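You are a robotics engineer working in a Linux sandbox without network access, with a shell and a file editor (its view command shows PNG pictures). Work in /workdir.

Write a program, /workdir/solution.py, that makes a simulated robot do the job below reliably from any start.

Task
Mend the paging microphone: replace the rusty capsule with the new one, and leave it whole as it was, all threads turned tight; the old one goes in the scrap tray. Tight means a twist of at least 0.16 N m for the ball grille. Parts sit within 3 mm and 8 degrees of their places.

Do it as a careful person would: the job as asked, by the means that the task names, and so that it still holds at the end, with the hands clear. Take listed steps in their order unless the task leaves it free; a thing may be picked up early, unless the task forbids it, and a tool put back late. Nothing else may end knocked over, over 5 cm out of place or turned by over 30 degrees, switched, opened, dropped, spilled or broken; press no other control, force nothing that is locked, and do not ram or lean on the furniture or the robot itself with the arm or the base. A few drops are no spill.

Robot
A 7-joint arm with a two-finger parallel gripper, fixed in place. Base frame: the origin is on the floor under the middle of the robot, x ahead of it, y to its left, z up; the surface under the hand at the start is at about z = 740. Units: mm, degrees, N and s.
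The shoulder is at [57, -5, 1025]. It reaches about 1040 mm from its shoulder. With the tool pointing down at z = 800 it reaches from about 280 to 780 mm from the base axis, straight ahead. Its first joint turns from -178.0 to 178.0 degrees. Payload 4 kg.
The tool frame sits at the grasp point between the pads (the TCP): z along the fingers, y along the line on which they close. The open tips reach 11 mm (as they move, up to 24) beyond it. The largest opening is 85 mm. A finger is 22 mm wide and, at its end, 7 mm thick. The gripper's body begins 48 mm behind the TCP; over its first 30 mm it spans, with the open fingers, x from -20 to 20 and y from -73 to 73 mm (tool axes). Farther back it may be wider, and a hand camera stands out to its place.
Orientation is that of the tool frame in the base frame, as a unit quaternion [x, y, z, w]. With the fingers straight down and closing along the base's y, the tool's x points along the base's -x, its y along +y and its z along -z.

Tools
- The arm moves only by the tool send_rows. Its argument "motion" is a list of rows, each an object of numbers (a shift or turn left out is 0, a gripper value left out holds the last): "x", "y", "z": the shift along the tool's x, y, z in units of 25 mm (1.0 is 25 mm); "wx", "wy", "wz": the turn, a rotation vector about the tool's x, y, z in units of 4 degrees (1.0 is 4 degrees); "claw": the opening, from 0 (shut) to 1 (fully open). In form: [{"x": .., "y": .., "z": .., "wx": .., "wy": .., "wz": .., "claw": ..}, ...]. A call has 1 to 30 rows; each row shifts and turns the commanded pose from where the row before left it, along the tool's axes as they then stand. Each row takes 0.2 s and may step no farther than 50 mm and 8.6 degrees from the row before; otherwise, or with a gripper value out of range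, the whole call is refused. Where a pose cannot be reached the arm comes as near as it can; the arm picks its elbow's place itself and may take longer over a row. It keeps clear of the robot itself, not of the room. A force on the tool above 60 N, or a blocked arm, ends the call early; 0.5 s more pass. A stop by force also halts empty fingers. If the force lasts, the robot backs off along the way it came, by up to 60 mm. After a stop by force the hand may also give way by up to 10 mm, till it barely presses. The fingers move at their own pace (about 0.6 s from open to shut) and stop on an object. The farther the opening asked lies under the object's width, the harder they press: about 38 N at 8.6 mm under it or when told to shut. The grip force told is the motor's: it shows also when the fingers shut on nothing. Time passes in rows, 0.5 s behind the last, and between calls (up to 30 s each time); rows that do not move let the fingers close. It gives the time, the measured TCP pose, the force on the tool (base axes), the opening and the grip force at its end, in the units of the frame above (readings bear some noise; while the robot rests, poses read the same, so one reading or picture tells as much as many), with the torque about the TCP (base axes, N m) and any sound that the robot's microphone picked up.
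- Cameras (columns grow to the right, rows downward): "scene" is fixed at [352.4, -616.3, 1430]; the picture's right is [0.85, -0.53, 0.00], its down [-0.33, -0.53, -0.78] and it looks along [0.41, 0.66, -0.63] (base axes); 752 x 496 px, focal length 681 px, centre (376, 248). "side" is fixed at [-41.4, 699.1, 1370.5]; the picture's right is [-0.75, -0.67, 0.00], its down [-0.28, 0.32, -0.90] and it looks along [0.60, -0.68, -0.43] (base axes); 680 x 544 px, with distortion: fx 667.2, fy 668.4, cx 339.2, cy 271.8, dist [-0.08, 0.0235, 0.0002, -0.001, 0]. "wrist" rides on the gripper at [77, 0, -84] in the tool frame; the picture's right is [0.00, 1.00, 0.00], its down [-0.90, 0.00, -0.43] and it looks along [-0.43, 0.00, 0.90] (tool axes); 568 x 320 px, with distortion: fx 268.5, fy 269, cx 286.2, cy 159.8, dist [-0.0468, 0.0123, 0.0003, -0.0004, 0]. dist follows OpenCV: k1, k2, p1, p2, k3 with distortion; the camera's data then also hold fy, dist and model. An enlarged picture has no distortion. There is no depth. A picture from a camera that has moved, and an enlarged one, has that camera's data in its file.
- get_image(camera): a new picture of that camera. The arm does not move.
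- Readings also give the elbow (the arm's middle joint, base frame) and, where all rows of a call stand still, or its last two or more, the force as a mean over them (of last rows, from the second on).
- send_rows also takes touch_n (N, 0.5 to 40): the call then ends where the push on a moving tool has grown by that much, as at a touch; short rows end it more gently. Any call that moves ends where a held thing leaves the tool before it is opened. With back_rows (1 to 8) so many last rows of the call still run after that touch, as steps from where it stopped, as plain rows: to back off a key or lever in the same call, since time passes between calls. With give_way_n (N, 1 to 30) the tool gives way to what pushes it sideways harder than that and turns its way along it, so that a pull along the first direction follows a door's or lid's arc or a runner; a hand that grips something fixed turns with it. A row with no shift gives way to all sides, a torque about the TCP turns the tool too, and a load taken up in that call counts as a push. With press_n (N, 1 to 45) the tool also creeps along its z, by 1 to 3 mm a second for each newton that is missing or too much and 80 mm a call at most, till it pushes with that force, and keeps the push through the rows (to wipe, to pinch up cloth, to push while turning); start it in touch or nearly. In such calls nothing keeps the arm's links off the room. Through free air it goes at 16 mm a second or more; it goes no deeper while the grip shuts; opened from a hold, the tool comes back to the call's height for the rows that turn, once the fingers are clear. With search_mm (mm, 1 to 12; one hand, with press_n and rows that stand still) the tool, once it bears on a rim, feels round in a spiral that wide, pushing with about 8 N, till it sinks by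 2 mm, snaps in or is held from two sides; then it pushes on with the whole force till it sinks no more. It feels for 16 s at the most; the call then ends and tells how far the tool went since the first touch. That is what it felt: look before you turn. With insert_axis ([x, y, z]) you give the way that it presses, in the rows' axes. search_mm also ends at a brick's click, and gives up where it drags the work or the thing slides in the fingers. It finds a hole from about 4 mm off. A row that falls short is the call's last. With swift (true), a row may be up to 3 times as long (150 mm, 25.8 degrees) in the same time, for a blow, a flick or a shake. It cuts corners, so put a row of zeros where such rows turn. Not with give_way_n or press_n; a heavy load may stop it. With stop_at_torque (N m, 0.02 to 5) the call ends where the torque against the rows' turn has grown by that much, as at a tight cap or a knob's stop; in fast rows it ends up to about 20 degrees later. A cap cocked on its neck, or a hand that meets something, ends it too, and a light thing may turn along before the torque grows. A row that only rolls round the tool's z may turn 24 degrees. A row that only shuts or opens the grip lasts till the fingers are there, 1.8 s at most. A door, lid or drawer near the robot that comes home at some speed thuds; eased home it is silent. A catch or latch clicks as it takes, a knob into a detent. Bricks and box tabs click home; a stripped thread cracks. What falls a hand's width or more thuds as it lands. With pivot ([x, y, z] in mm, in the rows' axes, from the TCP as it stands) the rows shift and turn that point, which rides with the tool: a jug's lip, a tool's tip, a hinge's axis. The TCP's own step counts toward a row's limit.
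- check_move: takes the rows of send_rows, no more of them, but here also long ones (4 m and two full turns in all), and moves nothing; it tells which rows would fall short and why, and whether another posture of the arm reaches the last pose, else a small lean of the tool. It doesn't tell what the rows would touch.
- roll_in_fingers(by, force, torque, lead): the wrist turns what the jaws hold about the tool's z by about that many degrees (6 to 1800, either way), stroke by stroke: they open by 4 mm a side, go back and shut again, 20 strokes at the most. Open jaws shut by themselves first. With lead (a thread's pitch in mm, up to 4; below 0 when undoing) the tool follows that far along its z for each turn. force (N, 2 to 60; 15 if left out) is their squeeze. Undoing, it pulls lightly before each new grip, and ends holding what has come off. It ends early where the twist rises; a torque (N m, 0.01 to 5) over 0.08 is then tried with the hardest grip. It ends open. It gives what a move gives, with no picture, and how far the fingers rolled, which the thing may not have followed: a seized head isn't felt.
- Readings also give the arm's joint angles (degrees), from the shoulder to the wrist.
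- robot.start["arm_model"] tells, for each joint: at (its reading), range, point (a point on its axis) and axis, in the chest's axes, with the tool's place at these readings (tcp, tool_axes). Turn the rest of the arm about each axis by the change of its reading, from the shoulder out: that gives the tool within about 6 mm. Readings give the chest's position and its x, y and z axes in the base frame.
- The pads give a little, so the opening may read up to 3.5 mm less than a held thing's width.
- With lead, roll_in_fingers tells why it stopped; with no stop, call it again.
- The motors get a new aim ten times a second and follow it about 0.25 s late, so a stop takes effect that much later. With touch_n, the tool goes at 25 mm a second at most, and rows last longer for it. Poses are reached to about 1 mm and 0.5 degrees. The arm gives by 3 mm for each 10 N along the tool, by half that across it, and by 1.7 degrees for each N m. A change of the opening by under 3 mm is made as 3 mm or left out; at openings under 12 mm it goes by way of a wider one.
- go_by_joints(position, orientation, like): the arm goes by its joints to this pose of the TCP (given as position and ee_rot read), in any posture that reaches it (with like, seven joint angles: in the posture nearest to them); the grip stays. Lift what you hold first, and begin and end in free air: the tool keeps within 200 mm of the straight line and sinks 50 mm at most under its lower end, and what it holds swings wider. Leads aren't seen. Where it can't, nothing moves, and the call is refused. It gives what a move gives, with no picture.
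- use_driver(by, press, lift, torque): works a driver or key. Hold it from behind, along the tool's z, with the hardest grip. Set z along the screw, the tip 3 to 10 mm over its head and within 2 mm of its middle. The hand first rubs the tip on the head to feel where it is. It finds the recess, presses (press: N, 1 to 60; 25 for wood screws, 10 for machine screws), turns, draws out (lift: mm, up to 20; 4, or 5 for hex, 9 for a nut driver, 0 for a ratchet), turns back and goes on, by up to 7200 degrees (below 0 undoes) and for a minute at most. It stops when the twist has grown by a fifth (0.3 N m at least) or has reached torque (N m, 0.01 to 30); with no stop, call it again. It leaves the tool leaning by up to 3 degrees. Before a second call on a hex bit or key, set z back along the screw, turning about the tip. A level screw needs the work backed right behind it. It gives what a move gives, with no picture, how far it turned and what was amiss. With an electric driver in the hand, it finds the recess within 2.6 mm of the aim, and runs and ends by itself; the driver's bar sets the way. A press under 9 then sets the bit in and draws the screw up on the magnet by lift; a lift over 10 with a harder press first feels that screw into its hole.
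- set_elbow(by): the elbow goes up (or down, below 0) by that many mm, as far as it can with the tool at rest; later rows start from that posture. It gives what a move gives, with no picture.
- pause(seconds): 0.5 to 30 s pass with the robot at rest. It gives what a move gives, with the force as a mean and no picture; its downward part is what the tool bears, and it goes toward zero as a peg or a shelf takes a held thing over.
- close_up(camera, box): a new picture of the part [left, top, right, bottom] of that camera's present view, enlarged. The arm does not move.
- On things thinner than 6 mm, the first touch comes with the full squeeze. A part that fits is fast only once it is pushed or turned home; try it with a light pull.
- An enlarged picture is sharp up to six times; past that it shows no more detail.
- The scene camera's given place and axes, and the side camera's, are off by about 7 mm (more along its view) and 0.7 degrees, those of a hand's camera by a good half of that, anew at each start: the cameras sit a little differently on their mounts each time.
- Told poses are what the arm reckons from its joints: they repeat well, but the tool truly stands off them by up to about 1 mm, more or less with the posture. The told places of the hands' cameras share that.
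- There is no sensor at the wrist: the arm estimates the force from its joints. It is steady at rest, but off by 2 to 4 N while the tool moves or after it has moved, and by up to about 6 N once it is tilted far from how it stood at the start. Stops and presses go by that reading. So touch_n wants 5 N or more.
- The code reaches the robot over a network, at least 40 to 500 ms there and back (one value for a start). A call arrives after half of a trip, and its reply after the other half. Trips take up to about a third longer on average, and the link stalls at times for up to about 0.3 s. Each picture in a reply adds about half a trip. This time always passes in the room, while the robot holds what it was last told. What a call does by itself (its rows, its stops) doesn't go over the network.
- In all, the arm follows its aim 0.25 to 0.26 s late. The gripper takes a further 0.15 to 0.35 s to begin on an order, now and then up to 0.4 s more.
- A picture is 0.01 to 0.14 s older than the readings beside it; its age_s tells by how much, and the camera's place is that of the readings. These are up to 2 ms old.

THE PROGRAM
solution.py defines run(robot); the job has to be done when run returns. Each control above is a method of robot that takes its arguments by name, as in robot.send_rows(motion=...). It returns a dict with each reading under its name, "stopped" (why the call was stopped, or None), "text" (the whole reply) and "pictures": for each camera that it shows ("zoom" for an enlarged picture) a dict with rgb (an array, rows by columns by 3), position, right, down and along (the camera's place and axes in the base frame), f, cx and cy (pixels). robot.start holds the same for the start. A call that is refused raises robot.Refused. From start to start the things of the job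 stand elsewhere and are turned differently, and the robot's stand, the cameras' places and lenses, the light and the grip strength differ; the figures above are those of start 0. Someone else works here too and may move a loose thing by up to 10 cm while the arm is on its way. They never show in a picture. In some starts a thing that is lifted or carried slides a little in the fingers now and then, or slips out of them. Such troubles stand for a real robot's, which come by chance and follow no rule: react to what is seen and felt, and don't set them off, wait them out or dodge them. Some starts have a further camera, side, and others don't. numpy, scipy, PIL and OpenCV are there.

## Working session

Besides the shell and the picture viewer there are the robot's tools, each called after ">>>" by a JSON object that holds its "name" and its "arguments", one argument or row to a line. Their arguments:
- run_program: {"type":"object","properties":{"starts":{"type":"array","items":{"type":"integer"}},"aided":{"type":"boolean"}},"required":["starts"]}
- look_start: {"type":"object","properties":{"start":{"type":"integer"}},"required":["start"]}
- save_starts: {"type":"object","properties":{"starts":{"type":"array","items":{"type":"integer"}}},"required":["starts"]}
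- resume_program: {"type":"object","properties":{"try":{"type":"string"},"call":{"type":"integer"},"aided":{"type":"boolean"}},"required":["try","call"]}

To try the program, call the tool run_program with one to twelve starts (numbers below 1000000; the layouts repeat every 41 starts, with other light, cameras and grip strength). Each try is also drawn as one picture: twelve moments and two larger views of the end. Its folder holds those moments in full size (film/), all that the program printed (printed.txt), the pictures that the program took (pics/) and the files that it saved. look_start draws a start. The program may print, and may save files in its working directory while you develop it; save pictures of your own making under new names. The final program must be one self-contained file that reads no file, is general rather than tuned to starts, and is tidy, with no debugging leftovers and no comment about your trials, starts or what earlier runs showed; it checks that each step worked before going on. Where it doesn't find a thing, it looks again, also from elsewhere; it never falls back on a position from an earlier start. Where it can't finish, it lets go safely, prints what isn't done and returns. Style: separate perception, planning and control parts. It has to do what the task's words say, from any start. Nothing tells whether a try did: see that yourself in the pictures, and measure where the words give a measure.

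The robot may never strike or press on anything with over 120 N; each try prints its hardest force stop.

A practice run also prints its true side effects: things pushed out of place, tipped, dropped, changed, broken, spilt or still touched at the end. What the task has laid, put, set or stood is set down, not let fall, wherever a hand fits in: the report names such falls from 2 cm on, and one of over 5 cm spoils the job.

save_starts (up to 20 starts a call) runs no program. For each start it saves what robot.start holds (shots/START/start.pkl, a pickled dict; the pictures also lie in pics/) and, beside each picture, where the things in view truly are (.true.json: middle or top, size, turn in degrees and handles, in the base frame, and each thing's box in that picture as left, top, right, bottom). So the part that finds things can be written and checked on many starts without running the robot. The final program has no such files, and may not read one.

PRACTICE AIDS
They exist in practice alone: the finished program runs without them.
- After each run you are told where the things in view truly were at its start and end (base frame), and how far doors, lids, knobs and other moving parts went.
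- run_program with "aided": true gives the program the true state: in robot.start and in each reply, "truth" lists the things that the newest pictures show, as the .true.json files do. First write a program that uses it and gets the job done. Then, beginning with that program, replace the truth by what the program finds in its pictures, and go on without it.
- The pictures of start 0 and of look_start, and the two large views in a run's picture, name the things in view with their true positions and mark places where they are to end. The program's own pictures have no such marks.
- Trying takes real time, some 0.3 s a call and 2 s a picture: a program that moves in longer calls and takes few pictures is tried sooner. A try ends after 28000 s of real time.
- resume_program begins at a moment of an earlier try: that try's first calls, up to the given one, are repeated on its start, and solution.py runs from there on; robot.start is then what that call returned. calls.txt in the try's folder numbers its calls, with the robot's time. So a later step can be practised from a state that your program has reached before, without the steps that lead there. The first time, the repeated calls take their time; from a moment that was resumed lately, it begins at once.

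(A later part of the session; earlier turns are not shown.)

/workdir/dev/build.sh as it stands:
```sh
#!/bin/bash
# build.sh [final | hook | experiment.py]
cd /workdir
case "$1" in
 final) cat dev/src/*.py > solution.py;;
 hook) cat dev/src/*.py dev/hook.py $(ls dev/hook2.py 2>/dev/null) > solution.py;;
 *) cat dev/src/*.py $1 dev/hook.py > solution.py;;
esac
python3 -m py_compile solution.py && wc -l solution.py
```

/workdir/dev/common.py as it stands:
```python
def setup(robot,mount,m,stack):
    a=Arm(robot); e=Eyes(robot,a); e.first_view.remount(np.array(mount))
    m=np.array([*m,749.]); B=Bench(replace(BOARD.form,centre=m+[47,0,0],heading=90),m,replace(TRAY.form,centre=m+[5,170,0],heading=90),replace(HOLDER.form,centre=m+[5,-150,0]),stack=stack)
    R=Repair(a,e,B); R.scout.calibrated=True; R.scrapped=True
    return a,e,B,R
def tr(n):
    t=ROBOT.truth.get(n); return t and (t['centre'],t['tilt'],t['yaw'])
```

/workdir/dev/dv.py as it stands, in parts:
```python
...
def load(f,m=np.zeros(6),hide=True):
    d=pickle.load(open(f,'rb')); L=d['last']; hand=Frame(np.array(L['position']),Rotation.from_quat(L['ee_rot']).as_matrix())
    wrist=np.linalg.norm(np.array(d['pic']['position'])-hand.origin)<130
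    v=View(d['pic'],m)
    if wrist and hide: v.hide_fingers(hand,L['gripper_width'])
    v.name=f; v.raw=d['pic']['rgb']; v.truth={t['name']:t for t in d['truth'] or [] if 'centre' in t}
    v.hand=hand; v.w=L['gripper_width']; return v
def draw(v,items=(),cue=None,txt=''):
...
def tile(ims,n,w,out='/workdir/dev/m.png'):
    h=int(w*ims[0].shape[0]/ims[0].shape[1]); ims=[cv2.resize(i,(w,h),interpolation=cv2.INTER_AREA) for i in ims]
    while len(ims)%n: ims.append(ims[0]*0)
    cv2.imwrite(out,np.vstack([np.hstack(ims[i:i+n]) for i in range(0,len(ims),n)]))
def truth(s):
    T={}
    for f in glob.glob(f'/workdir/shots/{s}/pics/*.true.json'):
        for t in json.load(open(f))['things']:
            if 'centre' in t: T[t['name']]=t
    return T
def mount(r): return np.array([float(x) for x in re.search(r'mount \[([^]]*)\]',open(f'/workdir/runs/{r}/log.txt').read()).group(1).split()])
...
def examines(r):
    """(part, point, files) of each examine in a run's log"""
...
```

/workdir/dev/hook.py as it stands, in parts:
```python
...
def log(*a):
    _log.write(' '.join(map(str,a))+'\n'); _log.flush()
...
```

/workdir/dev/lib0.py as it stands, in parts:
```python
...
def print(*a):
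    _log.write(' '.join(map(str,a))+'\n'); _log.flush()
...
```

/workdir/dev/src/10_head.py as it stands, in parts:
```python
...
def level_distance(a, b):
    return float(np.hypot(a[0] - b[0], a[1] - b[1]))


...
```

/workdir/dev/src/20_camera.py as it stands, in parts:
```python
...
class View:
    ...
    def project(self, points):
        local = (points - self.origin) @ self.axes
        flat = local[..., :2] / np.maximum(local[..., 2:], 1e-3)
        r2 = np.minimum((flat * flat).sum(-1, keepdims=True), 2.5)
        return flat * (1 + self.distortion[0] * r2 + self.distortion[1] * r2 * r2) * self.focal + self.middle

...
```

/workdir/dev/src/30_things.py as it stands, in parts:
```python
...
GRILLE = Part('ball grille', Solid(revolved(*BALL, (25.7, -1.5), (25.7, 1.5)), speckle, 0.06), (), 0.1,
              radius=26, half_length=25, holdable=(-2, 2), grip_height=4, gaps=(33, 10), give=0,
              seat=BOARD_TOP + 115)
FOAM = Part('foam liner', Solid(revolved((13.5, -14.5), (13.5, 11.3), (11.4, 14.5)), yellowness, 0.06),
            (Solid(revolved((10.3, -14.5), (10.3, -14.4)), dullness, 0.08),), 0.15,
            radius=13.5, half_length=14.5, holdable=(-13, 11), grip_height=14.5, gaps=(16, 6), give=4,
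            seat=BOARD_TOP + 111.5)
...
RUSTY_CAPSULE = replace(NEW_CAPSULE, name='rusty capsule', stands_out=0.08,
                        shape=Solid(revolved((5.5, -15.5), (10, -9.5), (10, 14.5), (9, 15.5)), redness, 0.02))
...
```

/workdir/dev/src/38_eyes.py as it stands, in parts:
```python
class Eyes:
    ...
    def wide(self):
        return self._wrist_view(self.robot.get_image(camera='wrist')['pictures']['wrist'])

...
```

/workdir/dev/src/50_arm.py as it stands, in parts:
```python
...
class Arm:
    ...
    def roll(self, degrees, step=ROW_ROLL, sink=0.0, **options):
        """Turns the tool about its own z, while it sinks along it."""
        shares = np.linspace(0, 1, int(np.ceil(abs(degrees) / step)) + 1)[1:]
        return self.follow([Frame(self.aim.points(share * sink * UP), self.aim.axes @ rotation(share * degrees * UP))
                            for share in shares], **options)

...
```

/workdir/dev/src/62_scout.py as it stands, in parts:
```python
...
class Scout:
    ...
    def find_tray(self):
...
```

```bash
cd /workdir && cat dev/hook.py dev/hook2.py dev/hook3.py dev/dv.py dev/common.py dev/sub.py
```

```text
# ---- dev hook ----
import pickle as _pickle
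_log=open('log.txt','w')
np.set_printoptions(precision=1,suppress=True,linewidth=200)
def log(*a):
    _log.write(' '.join(map(str,a))+'\n'); _log.flush()
class _Cut(Exception): pass
class _Proxy:
    def __init__(s,robot):
        s._r=robot; s.start=robot.start; s.Refused=robot.Refused; s.last=robot.start; s.truth={}; s.n=0; s.tag=''; s.np=0; s.cap=900
    def __getattr__(s,name):
        fn=getattr(s._r,name)
        def call(**k):
            if s.last.get('t',0)>s.cap: raise _Cut()
            r=fn(**k); s.n+=1
            if 'position' in r: s.last=r
            if r.get('truth') and r.get('pictures'): s.truth={t['name']:t for t in r['truth'] if 'centre' in t}
            if name in('get_image','close_up'):
                pc=r['pictures']['zoom' if name=='close_up' else k['camera']]; f=f'p{s.n:03d}{s.tag}'; s.lastpic=f
                _pickle.dump(dict(pic=pc,last={a:b for a,b in s.last.items() if a not in('pictures','truth')},truth=r.get('truth')),open(f+'.pkl','wb'))
                log(f'  [{s.n}] pic',k['camera'],k.get('box',''))
            elif name=='check_move': log(f'  [{s.n}] check_move',r['text'].replace('\n',' | ')[:400])
            else:
                kk={a:(np.round(b,2).tolist() if not isinstance(b,bool) else b) for a,b in k.items() if a not in('motion','position','orientation','like')}
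                m=k.get('motion',[]); d=f"n{len(m)}"+(f" claw{m[0]['claw']*85:.1f}" if m and 'claw' in m[0] else '')+(f" roll{sum(x['wz'] for x in m)*4:.0f}" if m and 'wz' in m[0] and 'x' not in m[0] else '')
                extra=[l for l in r['text'].split('\n') if not l.startswith(('t:','position','ee_rot','force:','ft_torque','gripper_w','finger_f','joint ang','elbow','chest','joints allow','mean force','stopped'))]
                F=Frame(np.array(r['position']),Rotation.from_quat(r['ee_rot']).as_matrix()); tw,le=attitude(F)
                log(f'  [{s.n}]',name if name!='send_rows' else d,kk or '','t',r.get('t'),'p',r.get('position'),f'tw{tw:.0f} le{np.linalg.norm(le):.0f}','F',r.get('mean force',r.get('force')),'Tz',r['ft_torque'][2],'w',r.get('gripper_width'),r.get('finger_force'),'q',np.round(r.get('joint angles')).astype(int).tolist(),str(r.get('stopped') or '').replace('stopped in row','ST').replace('the force on the tool changed by as much as was asked','touch')[:44],*extra[:3])
            return r
        return call
_run=run
def run(robot):
    global ROBOT
    ROBOT=_Proxy(robot)
    if 'scene' not in (robot.start.get('pictures') or {}):
        ROBOT.start=dict(robot.start,pictures={c:robot.get_image(camera=c)['pictures'][c] for c in ('wrist','scene')})
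    try: _run(ROBOT)
    except _Cut: print('CUT OFF')
def _T(n):
    t=ROBOT.truth.get(n); return None if t is None else np.array(t['centre'])
def _err(part,pose):
    if pose is None: return 'None'
    t=ROBOT.truth.get(part.name)
    return f"{pose.centre} tilt{pose.tilt:.0f} h{heading_of(pose.axis):.0f}"+(f" err{pose.centre-t['centre']} ttilt{t['tilt']}" if t else '')
def _wrap(cls,name,after=None,before=None):
    fn=getattr(cls,name)
    def w(self,*a,**k):
        old=ROBOT.tag; ROBOT.tag=name
        if before: before(self,*a,**k)
        try: r=fn(self,*a,**k)
        except Mishap as e:
            if not hasattr(e,'seen'): e.seen=1; log('!! MISHAP in',name,e)
            raise
        finally: ROBOT.tag=old
        if after: after(self,r,*a,**k)
        return r
    setattr(cls,name,w)
def _cal(s,r):
    b=s.bench; log('# cal mount',np.array2string(s.eyes.first_view.mount,precision=2),'mic',b.microphone,'board',b.board.centre,'tray',b.tray and b.tray.centre,'holder',b.holder and b.holder.centre,'cap',b.loose.get(NEW_CAPSULE) and b.loose[NEW_CAPSULE].centre)
_wrap(Scout,'calibrate',_cal)
_wrap(Scout,'examine',lambda s,r,part,point: log('# examine',part.name,point,'->',_err(part,r)))
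_wrap(Scout,'look_again',lambda s,r,part,pose: log('# again',part.name,_err(part,r),'d',r.centre-pose.centre))
_wrap(Scout,'inspect_neck',lambda s,r: log('# neck',r[0] and r[0].name,r[0] and _err(*r)))
_wrap(Scout,'find_microphone',lambda s,r,*a: log('# mic',s.bench.microphone,_T('paging microphone'),ROBOT.truth.get('paging microphone',{}).get('yaw')))
_wrap(Scout,'find_tray',lambda s,r: log('# tray',s.bench.tray.centre,_T('scrap tray')))
for _n in 'take_off scrap fit_capsule press_capsule fit_foam fit_grille tighten'.split():
    _wrap(Repair,_n,before=lambda s,_n=_n: log('## STEP',_n,[p.name for p in s.bench.stack],s.arm.sounds,'t',s.arm.reading['t']))
_wrap(Repair,'try_twist',lambda s,r: log('# twist',round(r,2)))
_wrap(Repair,'back_off')
_wrap(Carrier,'lower',lambda s,r,*a,**k: log('# lower',round(r,1)))
def _inhand(s,*a,**k):
    g=s.grip
    if not g: return
    c=s.arm.frame.to_base(g.pose); _EYES[0].close(c.centre,g.part.radius+14); t=ROBOT.truth.get(g.part.name)
    log('# inhand',g.part.name,g.pose.centre,np.array2string(g.pose.axis,precision=2),'slide',t and s.arm.frame.to_tool(Pose(np.array(t['centre']))).centre-g.pose.centre,'tilt',round(c.tilt),t and t['tilt'])
_wrap(Carrier,'lower',before=_inhand)
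_EYES=[]; _wrap(Eyes,'__init__',lambda s,r,*a: _EYES.append(s))
_pg=plan_grasps
def plan_grasps(*a):
    G=_pg(*a)
    for g in G[:1]:
        ax=g.grip.pose.axis; log('# plan',len(G),f"sl{np.degrees(np.arccos(-ax[2])):.0f}{'E' if abs(ax[1])>.5 else ''} le{lean_of(g.frame):.0f} tw{attitude(g.frame)[0]:.0f} ro{roll_of(g.frame):.2f} op{g.opening:.0f} c{g.cost:.1f} strain{strain(g.frame):.2f}")
    return G
_wrap(Scout,'sees_foam_under_grille',lambda s,r: log('# foamcheck',r,_T('foam liner')))
_wrap(Scout,'sees_scrap_in_tray',lambda s,r: log('# traycheck',r,_T('rusty capsule')))
# ---- saboteur ----
DROPS=@DROPS@
_S=dict(carry={},grip=None,moves=0,plan=None,C=None,rng=None)
_wrap(Carrier,'__init__',lambda s,r,*a: _S.update(C=s,rng=np.random.default_rng(int(abs(ROBOT.start['position'][0]*1000+ROBOT.start['joint angles'][0]*77)))))
_mv=Arm.move
def _move(self,goal,*a,**k):
    C=_S['C']; g=C and C.grip
    if g and g is not _S['grip']:
        _S['grip']=g; n=_S['carry'][g.part.name]=_S['carry'].get(g.part.name,0)+1; _S['moves']=0
        _S['plan']=int(_S['rng'].integers(1,4)) if n in DROPS.get(g.part.name.split()[0],()) else None
    if g:
        _S['moves']+=1
        if _S['moves']==_S['plan']:
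            P=straight_path(self.aim,goal,10,5); self.follow(P[:max(1,int(_S['rng'].uniform(0.3,1)*len(P)))])
            z=self.frame.origin.copy(); self.grip(self.width+8); self.follow([self.aim]*3); _EYES[0].wide()
            t=ROBOT.truth.get(g.part.name); log('!! DROPPED',g.part.name,z-C.bench.microphone,'->',t and (np.array(t['centre'])-C.bench.microphone,t['tilt']))
            raise Mishap('sabotage')
    return _mv(self,goal,*a,**k)
Arm.move=_move
import glob,pickle,json,sys
_src=''.join(open(f).read() for f in sorted(glob.glob('/workdir/dev/src/*.py')))
exec(compile(_src,'solution','exec'),globals())
np.set_printoptions(precision=2,suppress=True,linewidth=200)
def load(f,m=np.zeros(6),hide=True):
    d=pickle.load(open(f,'rb')); L=d['last']; hand=Frame(np.array(L['position']),Rotation.from_quat(L['ee_rot']).as_matrix())
    wrist=np.linalg.norm(np.array(d['pic']['position'])-hand.origin)<130
    v=View(d['pic'],m)
    if wrist and hide: v.hide_fingers(hand,L['gripper_width'])
    v.name=f; v.raw=d['pic']['rgb']; v.truth={t['name']:t for t in d['truth'] or [] if 'centre' in t}
    v.hand=hand; v.w=L['gripper_width']; return v
def draw(v,items=(),cue=None,txt=''):
    im=(255*(v.raw[:,:,::-1]/255)**0.7).astype(np.uint8).copy()
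    if cue is not None: im=cv2.cvtColor(cv2.normalize(cue,None,0,255,cv2.NORM_MINMAX).astype(np.uint8),cv2.COLOR_GRAY2BGR)
    cv2.drawContours(im,cv2.findContours(1-v.open,cv2.RETR_LIST,cv2.CHAIN_APPROX_SIMPLE)[0],-1,(255,0,255),1)
    for shape,pose in items:
        F=pose if isinstance(pose,Frame) else pose.frame; P,N=shape.outline((v.origin-F.origin)@F.axes)
        for u in np.clip(v.project(F.points(P)),-1e4,1e4): cv2.circle(im,tuple((u*8).astype(int)),8,(0,255,255),-1,cv2.LINE_AA,3)
        for u in find_edges(v,shape,F,1.2).pixels: cv2.circle(im,tuple((u*8).astype(int)),8,(0,0,255),-1,cv2.LINE_AA,3)
    cv2.putText(im,txt,(4,18),0,0.6,(0,255,255),2)
    return im
def tile(ims,n,w,out='/workdir/dev/m.png'):
    h=int(w*ims[0].shape[0]/ims[0].shape[1]); ims=[cv2.resize(i,(w,h),interpolation=cv2.INTER_AREA) for i in ims]
    while len(ims)%n: ims.append(ims[0]*0)
    cv2.imwrite(out,np.vstack([np.hstack(ims[i:i+n]) for i in range(0,len(ims),n)]))
def truth(s):
    T={}
    for f in glob.glob(f'/workdir/shots/{s}/pics/*.true.json'):
        for t in json.load(open(f))['things']:
            if 'centre' in t: T[t['name']]=t
    return T
def mount(r): return np.array([float(x) for x in re.search(r'mount \[([^]]*)\]',open(f'/workdir/runs/{r}/log.txt').read()).group(1).split()])
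def bench_of(r):
    l=[l for l in open(f'/workdir/runs/{r}/log.txt') if l.startswith('# cal')][0]
    g=np.array([float(x) for x in re.search(r'mic \[([^]]*)\]',l).group(1).split()])
    return Bench(replace(BOARD.form,centre=g+[47,0,0],heading=90),g,replace(TRAY.form,centre=g+[5,170,0],heading=90),replace(HOLDER.form,centre=g+[5,-150,0]))
def examines(r):
    """(part, point, files) of each examine in a run's log"""
    fs=[]
    for l in open(f'/workdir/runs/{r}/log.txt'):
        m=re.match(r'  \[(\d+)\] pic',l)
        if m: fs+=glob.glob(f'/workdir/runs/{r}/p{int(m.group(1)):03d}examine.pkl')
        m=re.match(r'# examine (\w+ \w+) \[([^]]*)\]',l)
        if m:
            part={p.name:p for p in (GRILLE,FOAM,NEW_CAPSULE,RUSTY_CAPSULE)}[m.group(1)]
            yield part,np.array([float(x) for x in m.group(2).split()]),fs; fs=[]
def setup(robot,mount,m,stack):
    a=Arm(robot); e=Eyes(robot,a); e.first_view.remount(np.array(mount))
    m=np.array([*m,749.]); B=Bench(replace(BOARD.form,centre=m+[47,0,0],heading=90),m,replace(TRAY.form,centre=m+[5,170,0],heading=90),replace(HOLDER.form,centre=m+[5,-150,0]),stack=stack)
    R=Repair(a,e,B); R.scout.calibrated=True; R.scrapped=True
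    return a,e,B,R
def tr(n):
    t=ROBOT.truth.get(n); return t and (t['centre'],t['tilt'],t['yaw'])
def sub(f,a,b):
    p='/workdir/dev/src/'+f; s=open(p).read(); assert s.count(a)==1,(f,s.count(a),a); open(p,'w').write(s.replace(a,b))
```

```bash
cd /workdir && ls runs | tail -30; ls runs/022_start63 | head -5; grep -v "pic \|check_move" runs/022_start63/log.txt | sed 's/ q \[[^]]*\]//' | cut -c1-190 | awk '/## STEP/{c++} c>=1' | head -150
```

```text
019_start54
019_start66
019_start74
019_start75
019_start77
019_start79
019_start83
020_start46
021_start47
021_start48
021_start49
021_start52
021_start55
021_start56
021_start57
021_start58
021_start59
021_start60
021_start61
021_start91
022_start102
022_start62
022_start63
022_start64
022_start65
022_start68
022_start69
022_start70
022_start71
022_start72
calls.txt
film
film.png
log.txt
p001.pkl
## STEP take_off ['rusty capsule', 'foam liner', 'ball grille'] [] t 43.5
  [23] n1 claw85.0  t 46.4 p [584.4, -170.1, 939.0] tw55 le0 F [-0.27, -1.88, 0.85] Tz 0.03 w 85.3 0.1 
  [24] n28  t 53.0 p [583.8, -170.1, 927.3] tw-150 le0 F [0.5, -1.1, -1.7] Tz 0.01 w 85.3 0.0 
  [25] n1  t 54.2 p [584.2, -170.5, 912.5] tw-150 le0 F [0.4, -1.3, 0.2] Tz -0.02 w 85.3 0.1 
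  [26] n9 {'touch_n': 8} t 56.9 p [584.3, -170.1, 867.1] tw-150 le0 F [-0.9, 0.0, 0.9] Tz 0.22 w 85.3 0.0 
  [27] n1 claw0.0  t 59.0 p [584.3, -170.1, 867.5] tw-150 le0 F [-0.61, 0.08, 0.79] Tz 0.19 w 50.4 34.5 
  [28] n1  t 60.3 p [584.3, -170.1, 867.5] tw-150 le0 F [-0.4, 0.2, 0.4] Tz 0.19 w 50.4 35.0 
  [29] n4 {'touch_n': 6} t 62.0 p [584.3, -170.1, 867.5] tw-150 le0 F [-0.6, 0.0, 0.4] Tz 0.2 w 50.4 34.7 ST 4: touch; the commanded pose now lies on 
  [30] n14  t 67.5 p [584.2, -169.3, 868.2] tw150 le0 F [1.2, 1.5, -3.0] Tz 0.07 w 50.0 33.3 
  [31] n1 claw66.0  t 69.1 p [584.3, -170.2, 868.8] tw150 le0 F [0.91, 0.32, -1.97] Tz 0.07 w 65.9 0.0 
  [32] n14  t 74.5 p [584.5, -169.6, 869.1] tw-150 le0 F [0.3, -1.3, 0.2] Tz 0.15 w 65.9 0.1 
  [33] n1  t 75.8 p [584.0, -170.0, 869.1] tw-150 le0 F [0.4, -1.5, 1.0] Tz 0.16 w 65.9 0.0 
  [34] n1 claw0.0  t 78.0 p [584.0, -170.2, 869.1] tw-150 le0 F [0.23, -0.78, 0.79] Tz 0.13 w 50.0 35.1 
  [35] n1  t 79.1 p [584.0, -170.2, 869.1] tw-150 le0 F [0.2, -0.2, 0.7] Tz 0.13 w 50.0 35.0 
  [36] n4 {'touch_n': 6} t 80.8 p [584.0, -170.2, 869.1] tw-150 le0 F [-0.2, -0.4, 0.6] Tz 0.13 w 50.0 34.1 ST 3: touch; the commanded pose now lies on 
  [37] n14  t 86.2 p [584.2, -169.5, 869.8] tw150 le0 F [2.8, 1.0, -3.4] Tz 0.09 w 50.0 34.8 
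  [38] n1 claw66.0  t 87.8 p [583.3, -170.4, 871.2] tw150 le0 F [2.72, 0.23, -2.88] Tz 0.01 w 65.9 0.1 
  [39] n14  t 93.1 p [584.6, -170.1, 871.6] tw-150 le0 F [0.0, 0.3, 0.6] Tz 0.02 w 65.9 0.0 
  [40] n1  t 94.2 p [584.7, -169.9, 869.4] tw-150 le0 F [0.4, 0.5, 1.4] Tz 0.03 w 65.9 0.1 
  [41] n1 claw0.0  t 96.4 p [584.6, -170.0, 869.4] tw-150 le0 F [0.34, 0.31, 1.55] Tz 0.04 w 50.0 34.7 
  [42] n1  t 97.6 p [584.6, -170.0, 869.4] tw-150 le0 F [0.4, 0.4, 1.4] Tz 0.03 w 50.0 34.4 
  [43] n4 {'touch_n': 6} t 99.3 p [584.6, -170.0, 869.4] tw-150 le0 F [0.0, 0.3, 1.4] Tz 0.03 w 50.0 34.7 ST 3: touch; the commanded pose now lies on 
  [44] n14  t 104.6 p [584.6, -170.0, 870.2] tw150 le0 F [-1.3, 0.6, -4.0] Tz 0.02 w 50.0 34.6 
  [45] n1 claw66.0  t 106.3 p [584.6, -169.8, 871.3] tw150 le0 F [-1.5, -0.33, -2.42] Tz 0.03 w 65.9 0.0 
  [46] n14  t 111.8 p [584.4, -169.6, 870.9] tw-150 le0 F [-0.3, -0.3, -0.9] Tz 0.05 w 65.9 0.0 
  [47] n1  t 113.0 p [584.3, -170.1, 870.9] tw-150 le0 F [-0.2, -0.6, -0.7] Tz 0.05 w 65.9 0.1 
  [48] n1 claw0.0  t 115.0 p [584.3, -169.9, 871.1] tw-150 le0 F [0.02, -0.27, -0.34] Tz 0.06 w 50.0 35.0 
  [49] n1  t 116.1 p [584.3, -169.9, 871.1] tw-150 le0 F [0.1, -0.1, -0.2] Tz 0.06 w 50.0 34.5 
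  [50] n4 {'touch_n': 6} t 117.9 p [584.3, -169.9, 871.1] tw-150 le0 F [-0.2, -0.2, -0.2] Tz 0.06 w 50.0 34.6 ST 4: touch; the commanded pose now lies on 
  [51] n14  t 123.3 p [585.0, -169.1, 873.3] tw150 le0 F [2.2, 1.9, -0.8] Tz 0.01 w 49.6 33.2 
  [52] n1 claw66.0  t 124.8 p [584.4, -170.1, 873.1] tw150 le0 F [0.99, 0.77, -1.03] Tz 0.01 w 65.7 0.0 
  [53] n14  t 130.2 p [584.1, -170.4, 872.5] tw-150 le0 F [1.1, -1.0, -1.9] Tz -0.05 w 65.7 0.1 
  [54] n1  t 131.4 p [584.4, -170.7, 871.7] tw-150 le0 F [1.2, -0.5, -1.3] Tz 0.08 w 65.7 0.0 
  [55] n1 claw0.0  t 133.6 p [584.4, -170.6, 871.8] tw-150 le0 F [1.1, -0.75, -1.15] Tz 0.13 w 50.0 34.8 
  [56] n1  t 134.8 p [584.4, -170.6, 871.8] tw-150 le0 F [1.1, -0.9, -1.2] Tz 0.13 w 50.0 34.3 
  [57] n4 {'touch_n': 6} t 136.6 p [583.9, -171.0, 878.7] tw-150 le0 F [0.4, -1.2, -3.3] Tz 0.01 w 50.0 35.1 
  [58] n6  t 138.8 p [584.4, -170.7, 936.5] tw-150 le0 F [-0.2, -1.7, -2.2] Tz -0.2 w 50.0 34.9 
  [59] n1 claw58.0  t 140.4 p [584.4, -170.6, 936.1] tw-150 le0 F [-0.16, -1.73, -1.87] Tz -0.2 w 58.0 0.0 
  [60] n3  t 142.0 p [584.4, -170.6, 936.1] tw-150 le0 F [-0.17, -1.72, -1.73] Tz -0.2 w 58.0 0.0 
!! DROPPED ball grille [ -0.2  -0.4 187.5] -> (array([  0.4,   0.3, 117. ]), 0)
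!! MISHAP in take_off sabotage
  [62] n1 claw0.0  t 144.4 p [584.4, -170.6, 936.1] tw-150 le0 F [-0.18, -1.69, -1.74] Tz -0.2 w 0.0 28.3 
  [63] n1 claw12.0  t 145.8 p [584.4, -170.6, 936.1] tw-150 le0 F [-0.17, -1.7, -1.74] Tz -0.2 w 12.0 0.1 
  [64] n2  t 147.1 p [584.4, -170.8, 980.8] tw-150 le0 F [1.1, -1.0, -0.6] Tz -0.02 w 12.0 0.1 
  [65] n13  t 150.6 p [584.6, -170.6, 938.8] tw-55 le0 F [0.8, -0.1, 0.0] Tz 0.11 w 12.0 0.0 
# mic [ 583.8 -170.8  749. ] [ 585. -170.  797.] -90.0
  [68] n15  t 155.9 p [583.3, -171.5, 938.8] tw55 le0 F [-0.2, -1.2, -0.6] Tz -0.07 w 12.0 0.0 
# mic [ 583.9 -170.5  749. ] [ 585. -170.  797.] -90.0
# neck ball grille [ 584.3 -170.6  866.7] tilt0 h0 err[-0.7 -0.6  0.7] ttilt0
## STEP take_off ['rusty capsule', 'foam liner', 'ball grille'] [] t 155.9
  [71] n1 claw85.0  t 160.0 p [583.3, -171.4, 938.8] tw55 le0 F [-0.13, -1.08, -0.6] Tz -0.07 w 85.3 0.0 
  [72] n28  t 166.5 p [583.7, -171.5, 931.0] tw-150 le0 F [-0.2, -2.1, -1.0] Tz 0.1 w 85.3 0.0 
  [73] n1  t 167.7 p [584.0, -170.9, 915.1] tw-150 le0 F [-0.2, -2.1, 0.1] Tz 0.18 w 85.3 0.0 
  [74] n9 {'touch_n': 8} t 170.4 p [583.3, -170.7, 869.9] tw-150 le0 F [0.5, -1.1, 0.6] Tz 0.17 w 85.3 0.0 
  [75] n1 claw0.0  t 172.8 p [583.5, -170.4, 870.5] tw-150 le0 F [-1.27, -0.11, 1.63] Tz 0.16 w 50.0 33.2 
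  [76] n1  t 174.0 p [583.4, -170.4, 870.5] tw-150 le0 F [1.7, 0.4, 2.3] Tz 0.15 w 50.0 33.0 
  [77] n4 {'touch_n': 6} t 175.9 p [583.4, -170.4, 870.5] tw-150 le0 F [0.9, -0.5, 0.1] Tz 0.18 w 50.0 33.4 ST 4: touch; the commanded pose now lies on 
  [78] n14  t 181.2 p [582.5, -171.2, 872.5] tw150 le1 F [-1.9, 3.4, -1.0] Tz 0.06 w 50.4 33.3 
  [79] n1 claw66.0  t 182.8 p [583.4, -171.3, 872.0] tw150 le0 F [-0.99, 2.09, -1.05] Tz 0.1 w 65.9 0.2 
  [80] n14  t 188.1 p [583.3, -170.4, 872.5] tw-150 le0 F [0.5, -1.2, -2.3] Tz -0.04 w 65.9 0.1 
  [81] n1  t 189.2 p [583.8, -170.8, 872.4] tw-150 le0 F [0.8, -1.2, -1.8] Tz 0.06 w 65.9 0.1 
  [82] n1 claw0.0  t 191.8 p [583.7, -170.6, 872.4] tw-150 le0 F [0.7, -0.87, -1.84] Tz 0.02 w 50.0 34.6 
  [83] n1  t 192.9 p [583.7, -170.6, 872.4] tw-150 le0 F [0.6, -0.8, -1.9] Tz 0.02 w 50.0 34.6 
  [84] n4 {'touch_n': 6} t 194.7 p [583.3, -171.3, 879.6] tw-150 le0 F [0.7, -0.1, -2.6] Tz -0.14 w 50.0 34.6 
  [85] n9  t 197.5 p [583.0, -171.4, 946.1] tw-150 le0 F [0.6, -1.5, -2.4] Tz -0.09 w 50.0 34.7 
# foamcheck True [ 581. -169.  860.]
  [88] n22  t 201.2 p [541.5, -133.0, 938.8] tw-104 le0 F [0.6, -2.6, -1.5] Tz -0.02 w 21.1 2.8 ST 7: the held thing left the tool; the comm
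!! MISHAP in take_off stopped in row 7: the held thing left the tool; the commanded pose is now the measured one
  [89] n1 claw0.0  t 202.4 p [541.5, -133.0, 938.8] tw-104 le0 F [0.9, -2.08, -1.6] Tz 0.02 w 0.0 28.2  heard: thud, thud, thud
  [90] n1 claw12.0  t 204.2 p [541.5, -133.0, 938.8] tw-104 le0 F [0.9, -2.07, -1.59] Tz 0.02 w 12.0 0.0 
  [91] n2  t 205.5 p [541.3, -133.0, 984.7] tw-104 le0 F [0.0, -0.5, -1.2] Tz 0.0 w 12.0 0.2 
  [92] n7  t 207.9 p [584.4, -170.2, 937.4] tw-55 le0 F [-1.3, -0.4, 1.1] Tz 0.13 w 12.0 0.1 
# mic [ 580.8 -170.1  749. ] [ 582. -169.  797.] -46.0
  [95] n15  t 213.3 p [580.9, -170.0, 939.9] tw55 le0 F [-0.2, -1.8, -0.4] Tz 0.04 w 12.0 0.1 
# mic [ 581.1 -169.9  749. ] [ 582. -169.  797.] -46.0
# neck foam liner [ 580.9 -170.2  859.8] tilt0 h106 err[-1.1 -1.2 -0.2] ttilt0
## STEP take_off ['rusty capsule', 'foam liner'] [] t 213.3
  [98] n1 claw47.0  t 216.8 p [581.0, -169.6, 939.8] tw55 le0 F [-0.11, -1.73, -0.48] Tz 0.04 w 46.8 0.1 
  [99] n8  t 219.4 p [580.7, -170.3, 919.3] tw0 le0 F [0.4, -0.4, 1.8] Tz 0.18 w 46.8 0.0 
  [100] n10 {'touch_n': 8} t 222.4 p [581.0, -170.2, 874.6] tw0 le0 F [0.1, -0.9, 1.7] Tz 0.13 w 46.8 0.0 
  [101] n1 claw23.0  t 223.9 p [581.0, -170.0, 874.7] tw0 le0 F [-0.13, -0.78, 1.88] Tz 0.11 w 26.7 13.8 
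  [102] n6  t 226.1 p [580.5, -170.1, 921.0] tw0 le0 F [-0.8, -0.4, -1.9] Tz -0.04 w 26.7 13.1 
  [104] n8  t 229.3 p [447.6, -47.9, 921.2] tw-3 le0 F [0.0, -1.4, 0.2] Tz -0.07 w 26.7 13.8 
  [105] n6  t 231.4 p [447.4, -48.5, 865.6] tw-3 le0 F [-0.6, -0.4, 0.1] Tz 0.11 w 26.7 13.6 
  [106] n1 claw34.7  t 233.1 p [447.4, -48.5, 865.8] tw-3 le0 F [-0.55, -0.63, 0.31] Tz 0.12 w 35.1 0.1  heard: thud
  [107] n3  t 234.6 p [447.4, -48.5, 865.8] tw-3 le0 F [-0.54, -0.63, 0.33] Tz 0.12 w 35.1 0.1 
!! DROPPED foam liner [-133.7  121.4  116.6] -> (array([-132.1,  124.9,    5. ]), 0)
!! MISHAP in take_off sabotage
  [109] n1 claw23.0  t 236.9 p [447.4, -48.5, 865.8] tw-3 le0 F [-0.53, -0.62, 0.33] Tz 0.12 w 23.2 0.0 
  [110] n1 claw35.2  t 238.5 p [447.4, -48.5, 865.8] tw-3 le0 F [-0.54, -0.61, 0.34] Tz 0.11 w 35.1 0.1 
  [111] n2  t 239.9 p [447.6, -48.8, 911.1] tw-3 le0 F [-0.5, 0.3, -1.7] Tz -0.02 w 35.1 0.0 
  [112] n9  t 242.7 p [581.8, -170.0, 938.5] tw-55 le0 F [0.6, 1.0, -1.2] Tz 0.09 w 35.1 0.1 
# mic [ 581.2 -169.7  749. ] [ 582. -169.  797.] -46.0
  [115] n15  t 248.4 p [581.5, -169.7, 938.5] tw55 le0 F [0.5, -0.2, -1.2] Tz -0.06 w 35.1 0.0 
# mic [ 581.1 -169.7  749. ] [ 582. -169.  797.] -46.0
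# neck None None
## STEP take_off ['rusty capsule'] [] t 248.4
  [118] n1 claw40.0  t 251.6 p [581.4, -169.8, 938.4] tw55 le0 F [0.4, -0.13, -1.18] Tz -0.06 w 40.5 0.0 
  [119] n8  t 254.2 p [581.1, -169.9, 919.9] tw0 le0 F [0.0, 0.3, -0.3] Tz 0.14 w 40.5 0.1 
  [120] n9 {'touch_n': 8} t 257.0 p [581.2, -169.4, 875.0] tw0 le0 F [0.9, -0.3, 0.3] Tz 0.23 w 40.5 0.0 
  [121] n1 claw0.0  t 258.5 p [581.2, -169.4, 875.7] tw0 le0 F [0.89, -0.23, 0.44] Tz 0.23 w 20.0 34.8 
  [122] n5  t 260.5 p [581.1, -169.7, 915.6] tw0 le0 F [-1.0, 0.9, -2.1] Tz -0.12 w 20.0 35.1  heard: pop
  [123] n8  t 263.1 p [523.0, 1.5, 999.1] tw0 le15 F [-0.4, -1.0, -2.1] Tz 0.01 w 19.6 34.7 
# tray [589.   -0.9 771. ] [590.   0. 760.]
  [126] n8  t 267.6 p [554.3, 0.3, 930.7] tw-0 le8 F [1.2, -0.7, -1.1] Tz 0.04 w 19.6 34.7 
  [127] n1 claw27.6  t 269.3 p [554.2, 0.6, 930.3] tw0 le8 F [0.97, 0.14, -1.07] Tz 0.11 w 27.6 0.2 
  [128] n3  t 270.9 p [554.2, 0.6, 930.3] tw0 le8 F [0.97, 0.13, -0.95] Tz 0.1 w 27.6 0.0 
!! DROPPED rusty capsule [-26.8 170.  181.7] -> (array([ -4.1, 135.7,  14. ]), 90)
!! MISHAP in take_off sabotage
  [130] n1 claw0.0  t 273.2 p [554.2, 0.6, 930.3] tw0 le8 F [0.93, 0.15, -0.95] Tz 0.1 w 0.0 28.5 
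  [131] n1 claw12.0  t 274.8 p [554.2, 0.6, 930.3] tw0 le8 F [0.96, 0.15, -0.96] Tz 0.1 w 12.0 0.0 
  [132] n2  t 276.1 p [554.2, 0.6, 975.4] tw0 le8 F [0.3, -1.5, -0.2] Tz 0.03 w 12.0 0.0 
  [133] n8  t 278.7 p [580.8, -169.4, 939.3] tw55 le0 F [0.2, 0.1, -1.1] Tz -0.07 w 12.0 0.0 
# mic [ 580.8 -169.8  749. ] [ 582. -169.  797.] -46.0
  [136] n15  t 284.0 p [581.0, -168.9, 939.3] tw-55 le0 F [-0.4, -1.5, -0.2] Tz -0.03 w 12.0 0.1 
# mic [ 581.  -169.8  749. ] [ 582. -169.  797.] -46.0
# neck None None
## STEP scrap [] ['pop'] t 284.0
  [139] n10  t 288.9 p [522.0, -0.7, 1000.4] tw0 le15 F [-0.4, -0.4, -1.5] Tz 0.0 w 12.0 0.1 
# tray [589.3  -0.5 771. ] [590.   0. 760.]
# traycheck True [577. -34. 763.]
  [141] n8  t 292.8 p [581.1, -170.0, 938.2] tw55 le0 F [0.3, 1.1, -0.8] Tz 0.0 w 12.0 0.0 
# mic [ 581. -170.  749.] [ 582. -169.  797.] -46.0
  [144] n15  t 298.2 p [580.7, -169.8, 937.8] tw-55 le0 F [0.1, -1.0, -1.5] Tz 0.08 w 12.0 0.0 
# mic [ 581.1 -169.7  749. ] [ 582. -169.  797.] -46.0
# neck None None
## STEP fit_capsule [] ['pop'] t 298.2
  [147] n7  t 302.8 p [588.4, -317.9, 884.3] tw-55 le0 F [-0.9, -1.2, -1.3] Tz 0.03 w 12.0 0.0 
  [148] n1  t 304.0 p [588.1, -317.0, 868.6] tw-55 le0 F [-1.0, -1.0, -0.4] Tz -0.06 w 12.0 0.1 
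  [150] n15  t 308.8 p [589.8, -324.9, 869.0] tw55 le0 F [-0.3, 1.5, -0.5] Tz 0.06 w 12.0 0.1 
# examine new capsule [ 589.3 -317.5  759. ] -> [ 589.8 -320.7  769. ] tilt0 h0 err[-0.2 -0.7  0. ] ttilt0
# plan 12 sl0 le0 tw1 ro0.00 op34 c0.6 strain0.02
  [153] n1 claw34.0  t 317.8 p [590.1, -324.9, 868.9] tw55 le0 F [0.04, 1.4, -0.76] Tz 0.02 w 34.0 0.0 
  [154] n8  t 320.3 p [590.1, -320.3, 841.1] tw1 le0 F [-0.3, -1.4, 0.5] Tz 0.1 w 34.0 0.0 
  [155] n1  t 321.8 p [589.5, -320.1, 833.8] tw1 le0 F [0.5, 0.1, -0.1] Tz 0.13 w 34.0 0.0 
# again new capsule [ 589.8 -320.7  769. ] tilt0 h0 err[-0.2 -0.7  0. ] ttilt0 d [0.  0.1 0. ]
  [157] n9 {'touch_n': 8} t 325.2 p [589.3, -320.9, 788.3] tw1 le0 F [0.8, -0.3, 1.1] Tz 0.07 w 34.0 0.1 
  [158] n1 claw0.0  t 326.8 p [589.5, -320.7, 788.7] tw1 le0 F [0.69, 0.45, 0.47] Tz 0.03 w 19.6 34.9 
  [159] n5  t 328.9 p [589.8, -320.8, 834.4] tw1 le0 F [0.1, -1.2, -2.1] Tz -0.04 w 9.9 2.8 
  [161] n3  t 330.4 p [589.7, -320.8, 834.8] tw1 le0 F [-0.6, -0.4, -2.0] Tz 0.01 w 0.0 28.5 ST 1: the held thing left the tool; the comm
!! MISHAP in find_microphone stopped in row 1: the held thing left the tool; the commanded pose is now the measured one
  [162] n1 claw0.0  t 331.5 p [589.7, -320.8, 834.8] tw1 le0 F [-0.58, -0.43, -2.03] Tz 0.01 w 0.0 28.1 
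  [163] n1 claw12.0  t 333.1 p [589.7, -320.8, 834.8] tw1 le0 F [-0.56, -0.46, -2.02] Tz 0.0 w 12.0 0.0 
  [164] n2  t 334.5 p [588.7, -320.6, 880.1] tw1 le0 F [1.2, -1.4, -1.2] Tz 0.05 w 12.0 0.1 
  [165] n1  t 335.7 p [589.1, -321.0, 887.5] tw1 le0 F [0.3, -0.4, -0.5] Tz -0.02 w 12.0 0.0 
  [166] n9  t 338.4 p [581.8, -169.2, 938.8] tw55 le0 F [0.4, -2.6, -0.8] Tz 0.02 w 12.0 0.0 
# mic [ 581.2 -169.7  749. ] [ 582. -169.  797.] -46.0
  [169] n15  t 343.9 p [581.9, -168.9, 938.5] tw-55 le0 F [0.7, -2.0, -0.6] Tz 0.05 w 12.0 0.0 
# mic [ 581.1 -169.7  749. ] [ 582. -169.  797.] -46.0
# neck None None
```

View /workdir/start0/pics/000_scene.png

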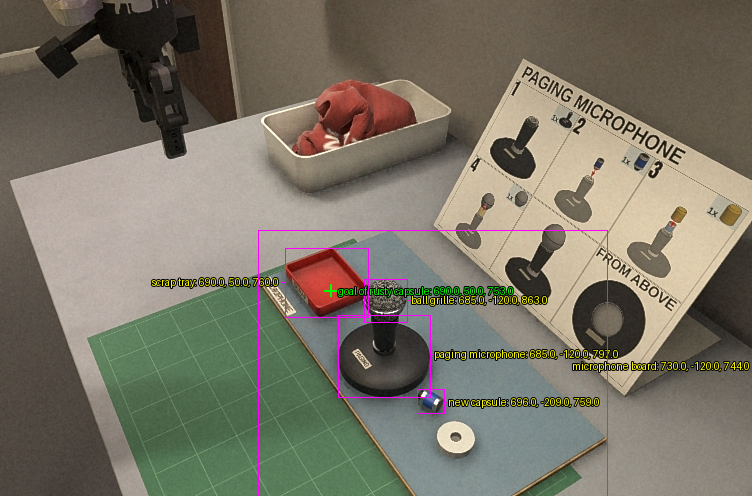

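```bash
cd /workdir && sed -n 72,86p runs/022_start63/calls.txt | cut -c1-160; grep "# cal" runs/022_start63/log.txt; cat dev/e14.py
```

```text
72 166.5 s send_rows
73 167.7 s send_rows
74 170.4 s send_rows
75 172.8 s send_rows
76 174.0 s send_rows
77 175.9 s send_rows
78 181.2 s send_rows
79 182.8 s send_rows
80 188.1 s send_rows
81 189.2 s send_rows
82 191.8 s send_rows
83 192.9 s send_rows
84 194.7 s send_rows
85 197.5 s send_rows
86 198.1 s close_up
# cal mount [-1.43  3.28 -6.35  0.09  0.09  0.07] mic [ 584.4 -170.3  749. ] board [ 632.3 -168.5  749. ] tray [589.9   1.2 771. ] holder [ 589.  -320.3  760. ] cap [ 589.3 -317.5  759. ]
def setup(robot,mount,m,stack):
    a=Arm(robot); e=Eyes(robot,a); e.first_view.remount(np.array(mount))
    m=np.array([*m,749.]); B=Bench(replace(BOARD.form,centre=m+[47,0,0],heading=90),m,replace(TRAY.form,centre=m+[5,170,0],heading=90),replace(HOLDER.form,centre=m+[5,-150,0]),stack=stack)
    R=Repair(a,e,B); R.scout.calibrated=True; R.scrapped=True
    return a,e,B,R
def tr(n):
    t=ROBOT.truth.get(n); return t and (t['centre'],t['tilt'],t['yaw'])
def run(robot):
    robot.cap=2000
    a,e,B,R=setup(robot,[0,0,0,0,0,0],[686,-120.3],[NEW_CAPSULE,FOAM,GRILLE])
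    def st(tag):
        held=a.torque; w=a.width; a.grip(60); e.wide(); log('#',tag,'tw',round(attitude(a.frame)[0],1),'T',round(held-a.torque,2),'w',w,tr('ball grille')[2],tr('paging microphone')[2]); a.grip(0)
    a.grip(0)
    for i in range(10): a.roll(4,step=2); st('on')
    for i in range(10): a.roll(-8,step=2); st('off')
    for i in range(16): a.roll(6,step=2); st('on')
```

```bash
cd /workdir && cat > dev/e15.py <<'E'
def run(robot):
    robot.cap=2000
    a,e,B,R=setup(robot,[-1.43,3.28,-6.35,0.09,0.09,0.07],[584.4,-170.3],[RUSTY_CAPSULE,FOAM,GRILLE])
    e.wide(); log('#',tr('ball grille'),tr('paging microphone'))
    for i in range(12):
        a.roll(-23); e.wide(); log('#',tr('ball grille'),tr('paging microphone'))
E
cat dev/common.py dev/e15.py > dev/e.py && dev/build.sh dev/e.py
```

```text
1732 solution.py
```

>>> {"name": "resume_program", "arguments": {
  "try": "022_start63",
  "call": 77,
  "aided": true
}}

```text
start 63: the program ran to its end; ended at 205 s after 27 calls; force stops 0; side effects: paging grille is still touched; picture: runs/023_start63/film.png
truly, at the start (base frame, mm): new capsule middle [590.0, -320.0, 769.0], turned -90.0 degrees; ball grille middle [585.0, -170.0, 863.0], turned -90.0 degrees; scrap tray top [590.0, 0.0, 753.0], turned -90.0 degrees; scrap tray middle [590.0, 0.0, 760.0], turned -90.0 degrees
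truly, at the end (base frame, mm): new capsule middle [590.0, -320.0, 769.0], turned -90.0 degrees; ball grille middle [584.0, -172.0, 868.0], turned -79.0 degrees; scrap tray top [590.0, 0.0, 753.0], turned -90.0 degrees; paging microphone middle [584.0, -170.0, 797.0], turned -88.0 degrees; microphone board middle [630.0, -170.0, 744.0], turned -90.0 degrees; capsule holder middle [590.0, -320.0, 754.0], turned -90.0 degrees; scrap tray middle [590.0, 0.0, 760.0], turned -90.0 degrees; microphone leaflet middle [885.0, -194.0, 873.0], turned -89.0 degrees
```

```bash
cd /workdir && grep -v "pic " runs/023_start63/log.txt | sed 's/ q \[[^]]*\]//' | cut -c1-150
```

```text
# ([585.0, -170.0, 866.0], 0, 25.0) ([585.0, -170.0, 797.0], 0, -90.0)
  [2] n1  t 180.8 p [583.1, -171.3, 870.0] tw-127 le0 F [-1.3, -0.1, -0.9] Tz -0.01 w 51.2 32.9 
# ([585.0, -170.0, 869.0], 1, 29.0) ([584.0, -170.0, 797.0], 0, -88.0)
  [4] n1  t 182.8 p [583.3, -171.2, 871.3] tw-104 le0 F [0.4, -1.7, -1.2] Tz -0.04 w 51.2 32.8 
# ([584.0, -170.0, 868.0], 0, 52.0) ([584.0, -170.0, 797.0], 0, -88.0)
  [6] n1  t 184.9 p [583.4, -170.9, 871.7] tw-81 le0 F [1.7, -3.6, -0.8] Tz 0.0 w 51.2 32.8 
# ([584.0, -169.0, 868.0], 3, 75.0) ([584.0, -170.0, 797.0], 0, -88.0)
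  [8] n1  t 186.9 p [583.7, -170.7, 871.9] tw-58 le0 F [2.1, -0.3, -1.3] Tz -0.18 w 51.2 33.0 
# ([583.0, -169.0, 868.0], 3, 97.0) ([584.0, -170.0, 797.0], 0, -88.0)
  [10] n1  t 188.8 p [583.7, -170.8, 872.1] tw-35 le0 F [2.1, 0.9, -1.3] Tz 0.07 w 51.2 32.4 
# ([583.0, -170.0, 868.0], 4, 120.0) ([584.0, -170.0, 797.0], 0, -88.0)
  [12] n1  t 191.5 p [583.5, -171.0, 871.7] tw-12 le0 F [0.2, -0.2, 0.4] Tz -0.01 w 51.2 32.7 
# ([583.0, -170.0, 868.0], 4, 143.0) ([584.0, -170.0, 797.0], 0, -88.0)
  [14] n1  t 193.4 p [583.7, -170.9, 871.6] tw11 le0 F [2.1, -1.7, 2.6] Tz 0.05 w 51.2 32.9 
# ([582.0, -171.0, 868.0], 4, 166.0) ([584.0, -170.0, 797.0], 0, -88.0)
  [16] n1  t 195.4 p [583.6, -170.8, 871.8] tw34 le0 F [1.9, 1.8, 1.3] Tz 0.12 w 51.2 32.3 
# ([582.0, -171.0, 868.0], 5, -171.0) ([584.0, -170.0, 797.0], 0, -88.0)
  [18] n1  t 197.6 p [583.9, -170.8, 871.6] tw57 le0 F [1.1, -0.6, 2.0] Tz 0.0 w 51.2 32.7 
# ([583.0, -171.0, 868.0], 4, -148.0) ([584.0, -170.0, 797.0], 0, -88.0)
  [20] n1  t 199.8 p [583.9, -170.9, 871.6] tw80 le0 F [3.5, 0.9, 2.0] Tz -0.03 w 51.2 33.1 
# ([583.0, -172.0, 868.0], 4, -125.0) ([584.0, -170.0, 797.0], 0, -88.0)
  [22] n1  t 201.9 p [583.7, -170.8, 871.6] tw103 le0 F [3.4, 1.5, 1.7] Tz 0.02 w 51.2 32.1 
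# ([584.0, -172.0, 868.0], 4, -102.0) ([584.0, -170.0, 797.0], 0, -88.0)
  [24] n1  t 204.0 p [583.7, -170.7, 871.5] tw126 le0 F [1.8, 0.6, 3.0] Tz 0.01 w 51.2 32.9 
# ([584.0, -172.0, 868.0], 4, -79.0) ([584.0, -170.0, 797.0], 0, -88.0)
```

```bash
cd /workdir && cat > dev/t14.py <<'E'
exec(open('/workdir/dev/dv.py').read())
import os
ims=[]
for r in sorted(glob.glob('/workdir/runs/022_*')):
    r=os.path.basename(r)
    n=0
    for part,pt,fs in examines(r):
        if part is RUSTY_CAPSULE and fs:
            v=load(fs[0],mount(r)); t=v.truth.get('rusty capsule')
            if t and level_distance(t['centre'],pt)<25 and n<1: ims.append(draw(v,txt=r[4:])); n+=1
for r in sorted(glob.glob('/workdir/runs/021_*'))[:8]:
    f=sorted(glob.glob(r+'/p*find_tray.pkl'))[-1]; v=load(f,mount(os.path.basename(r))); t=v.truth['rusty capsule']
    u=v.project(np.array(t['centre'],float)).astype(int); im=draw(v)[max(0,u[1]-30):u[1]+30,max(0,u[0]-30):u[0]+30]; ims.append(cv2.resize(im,(300,300),interpolation=cv2.INTER_CUBIC))
ims=[cv2.resize(i,(250,250)) for i in ims]
tile(ims,5,200); print(len(ims))
E
python3 dev/t14.py
```

```text
12
```

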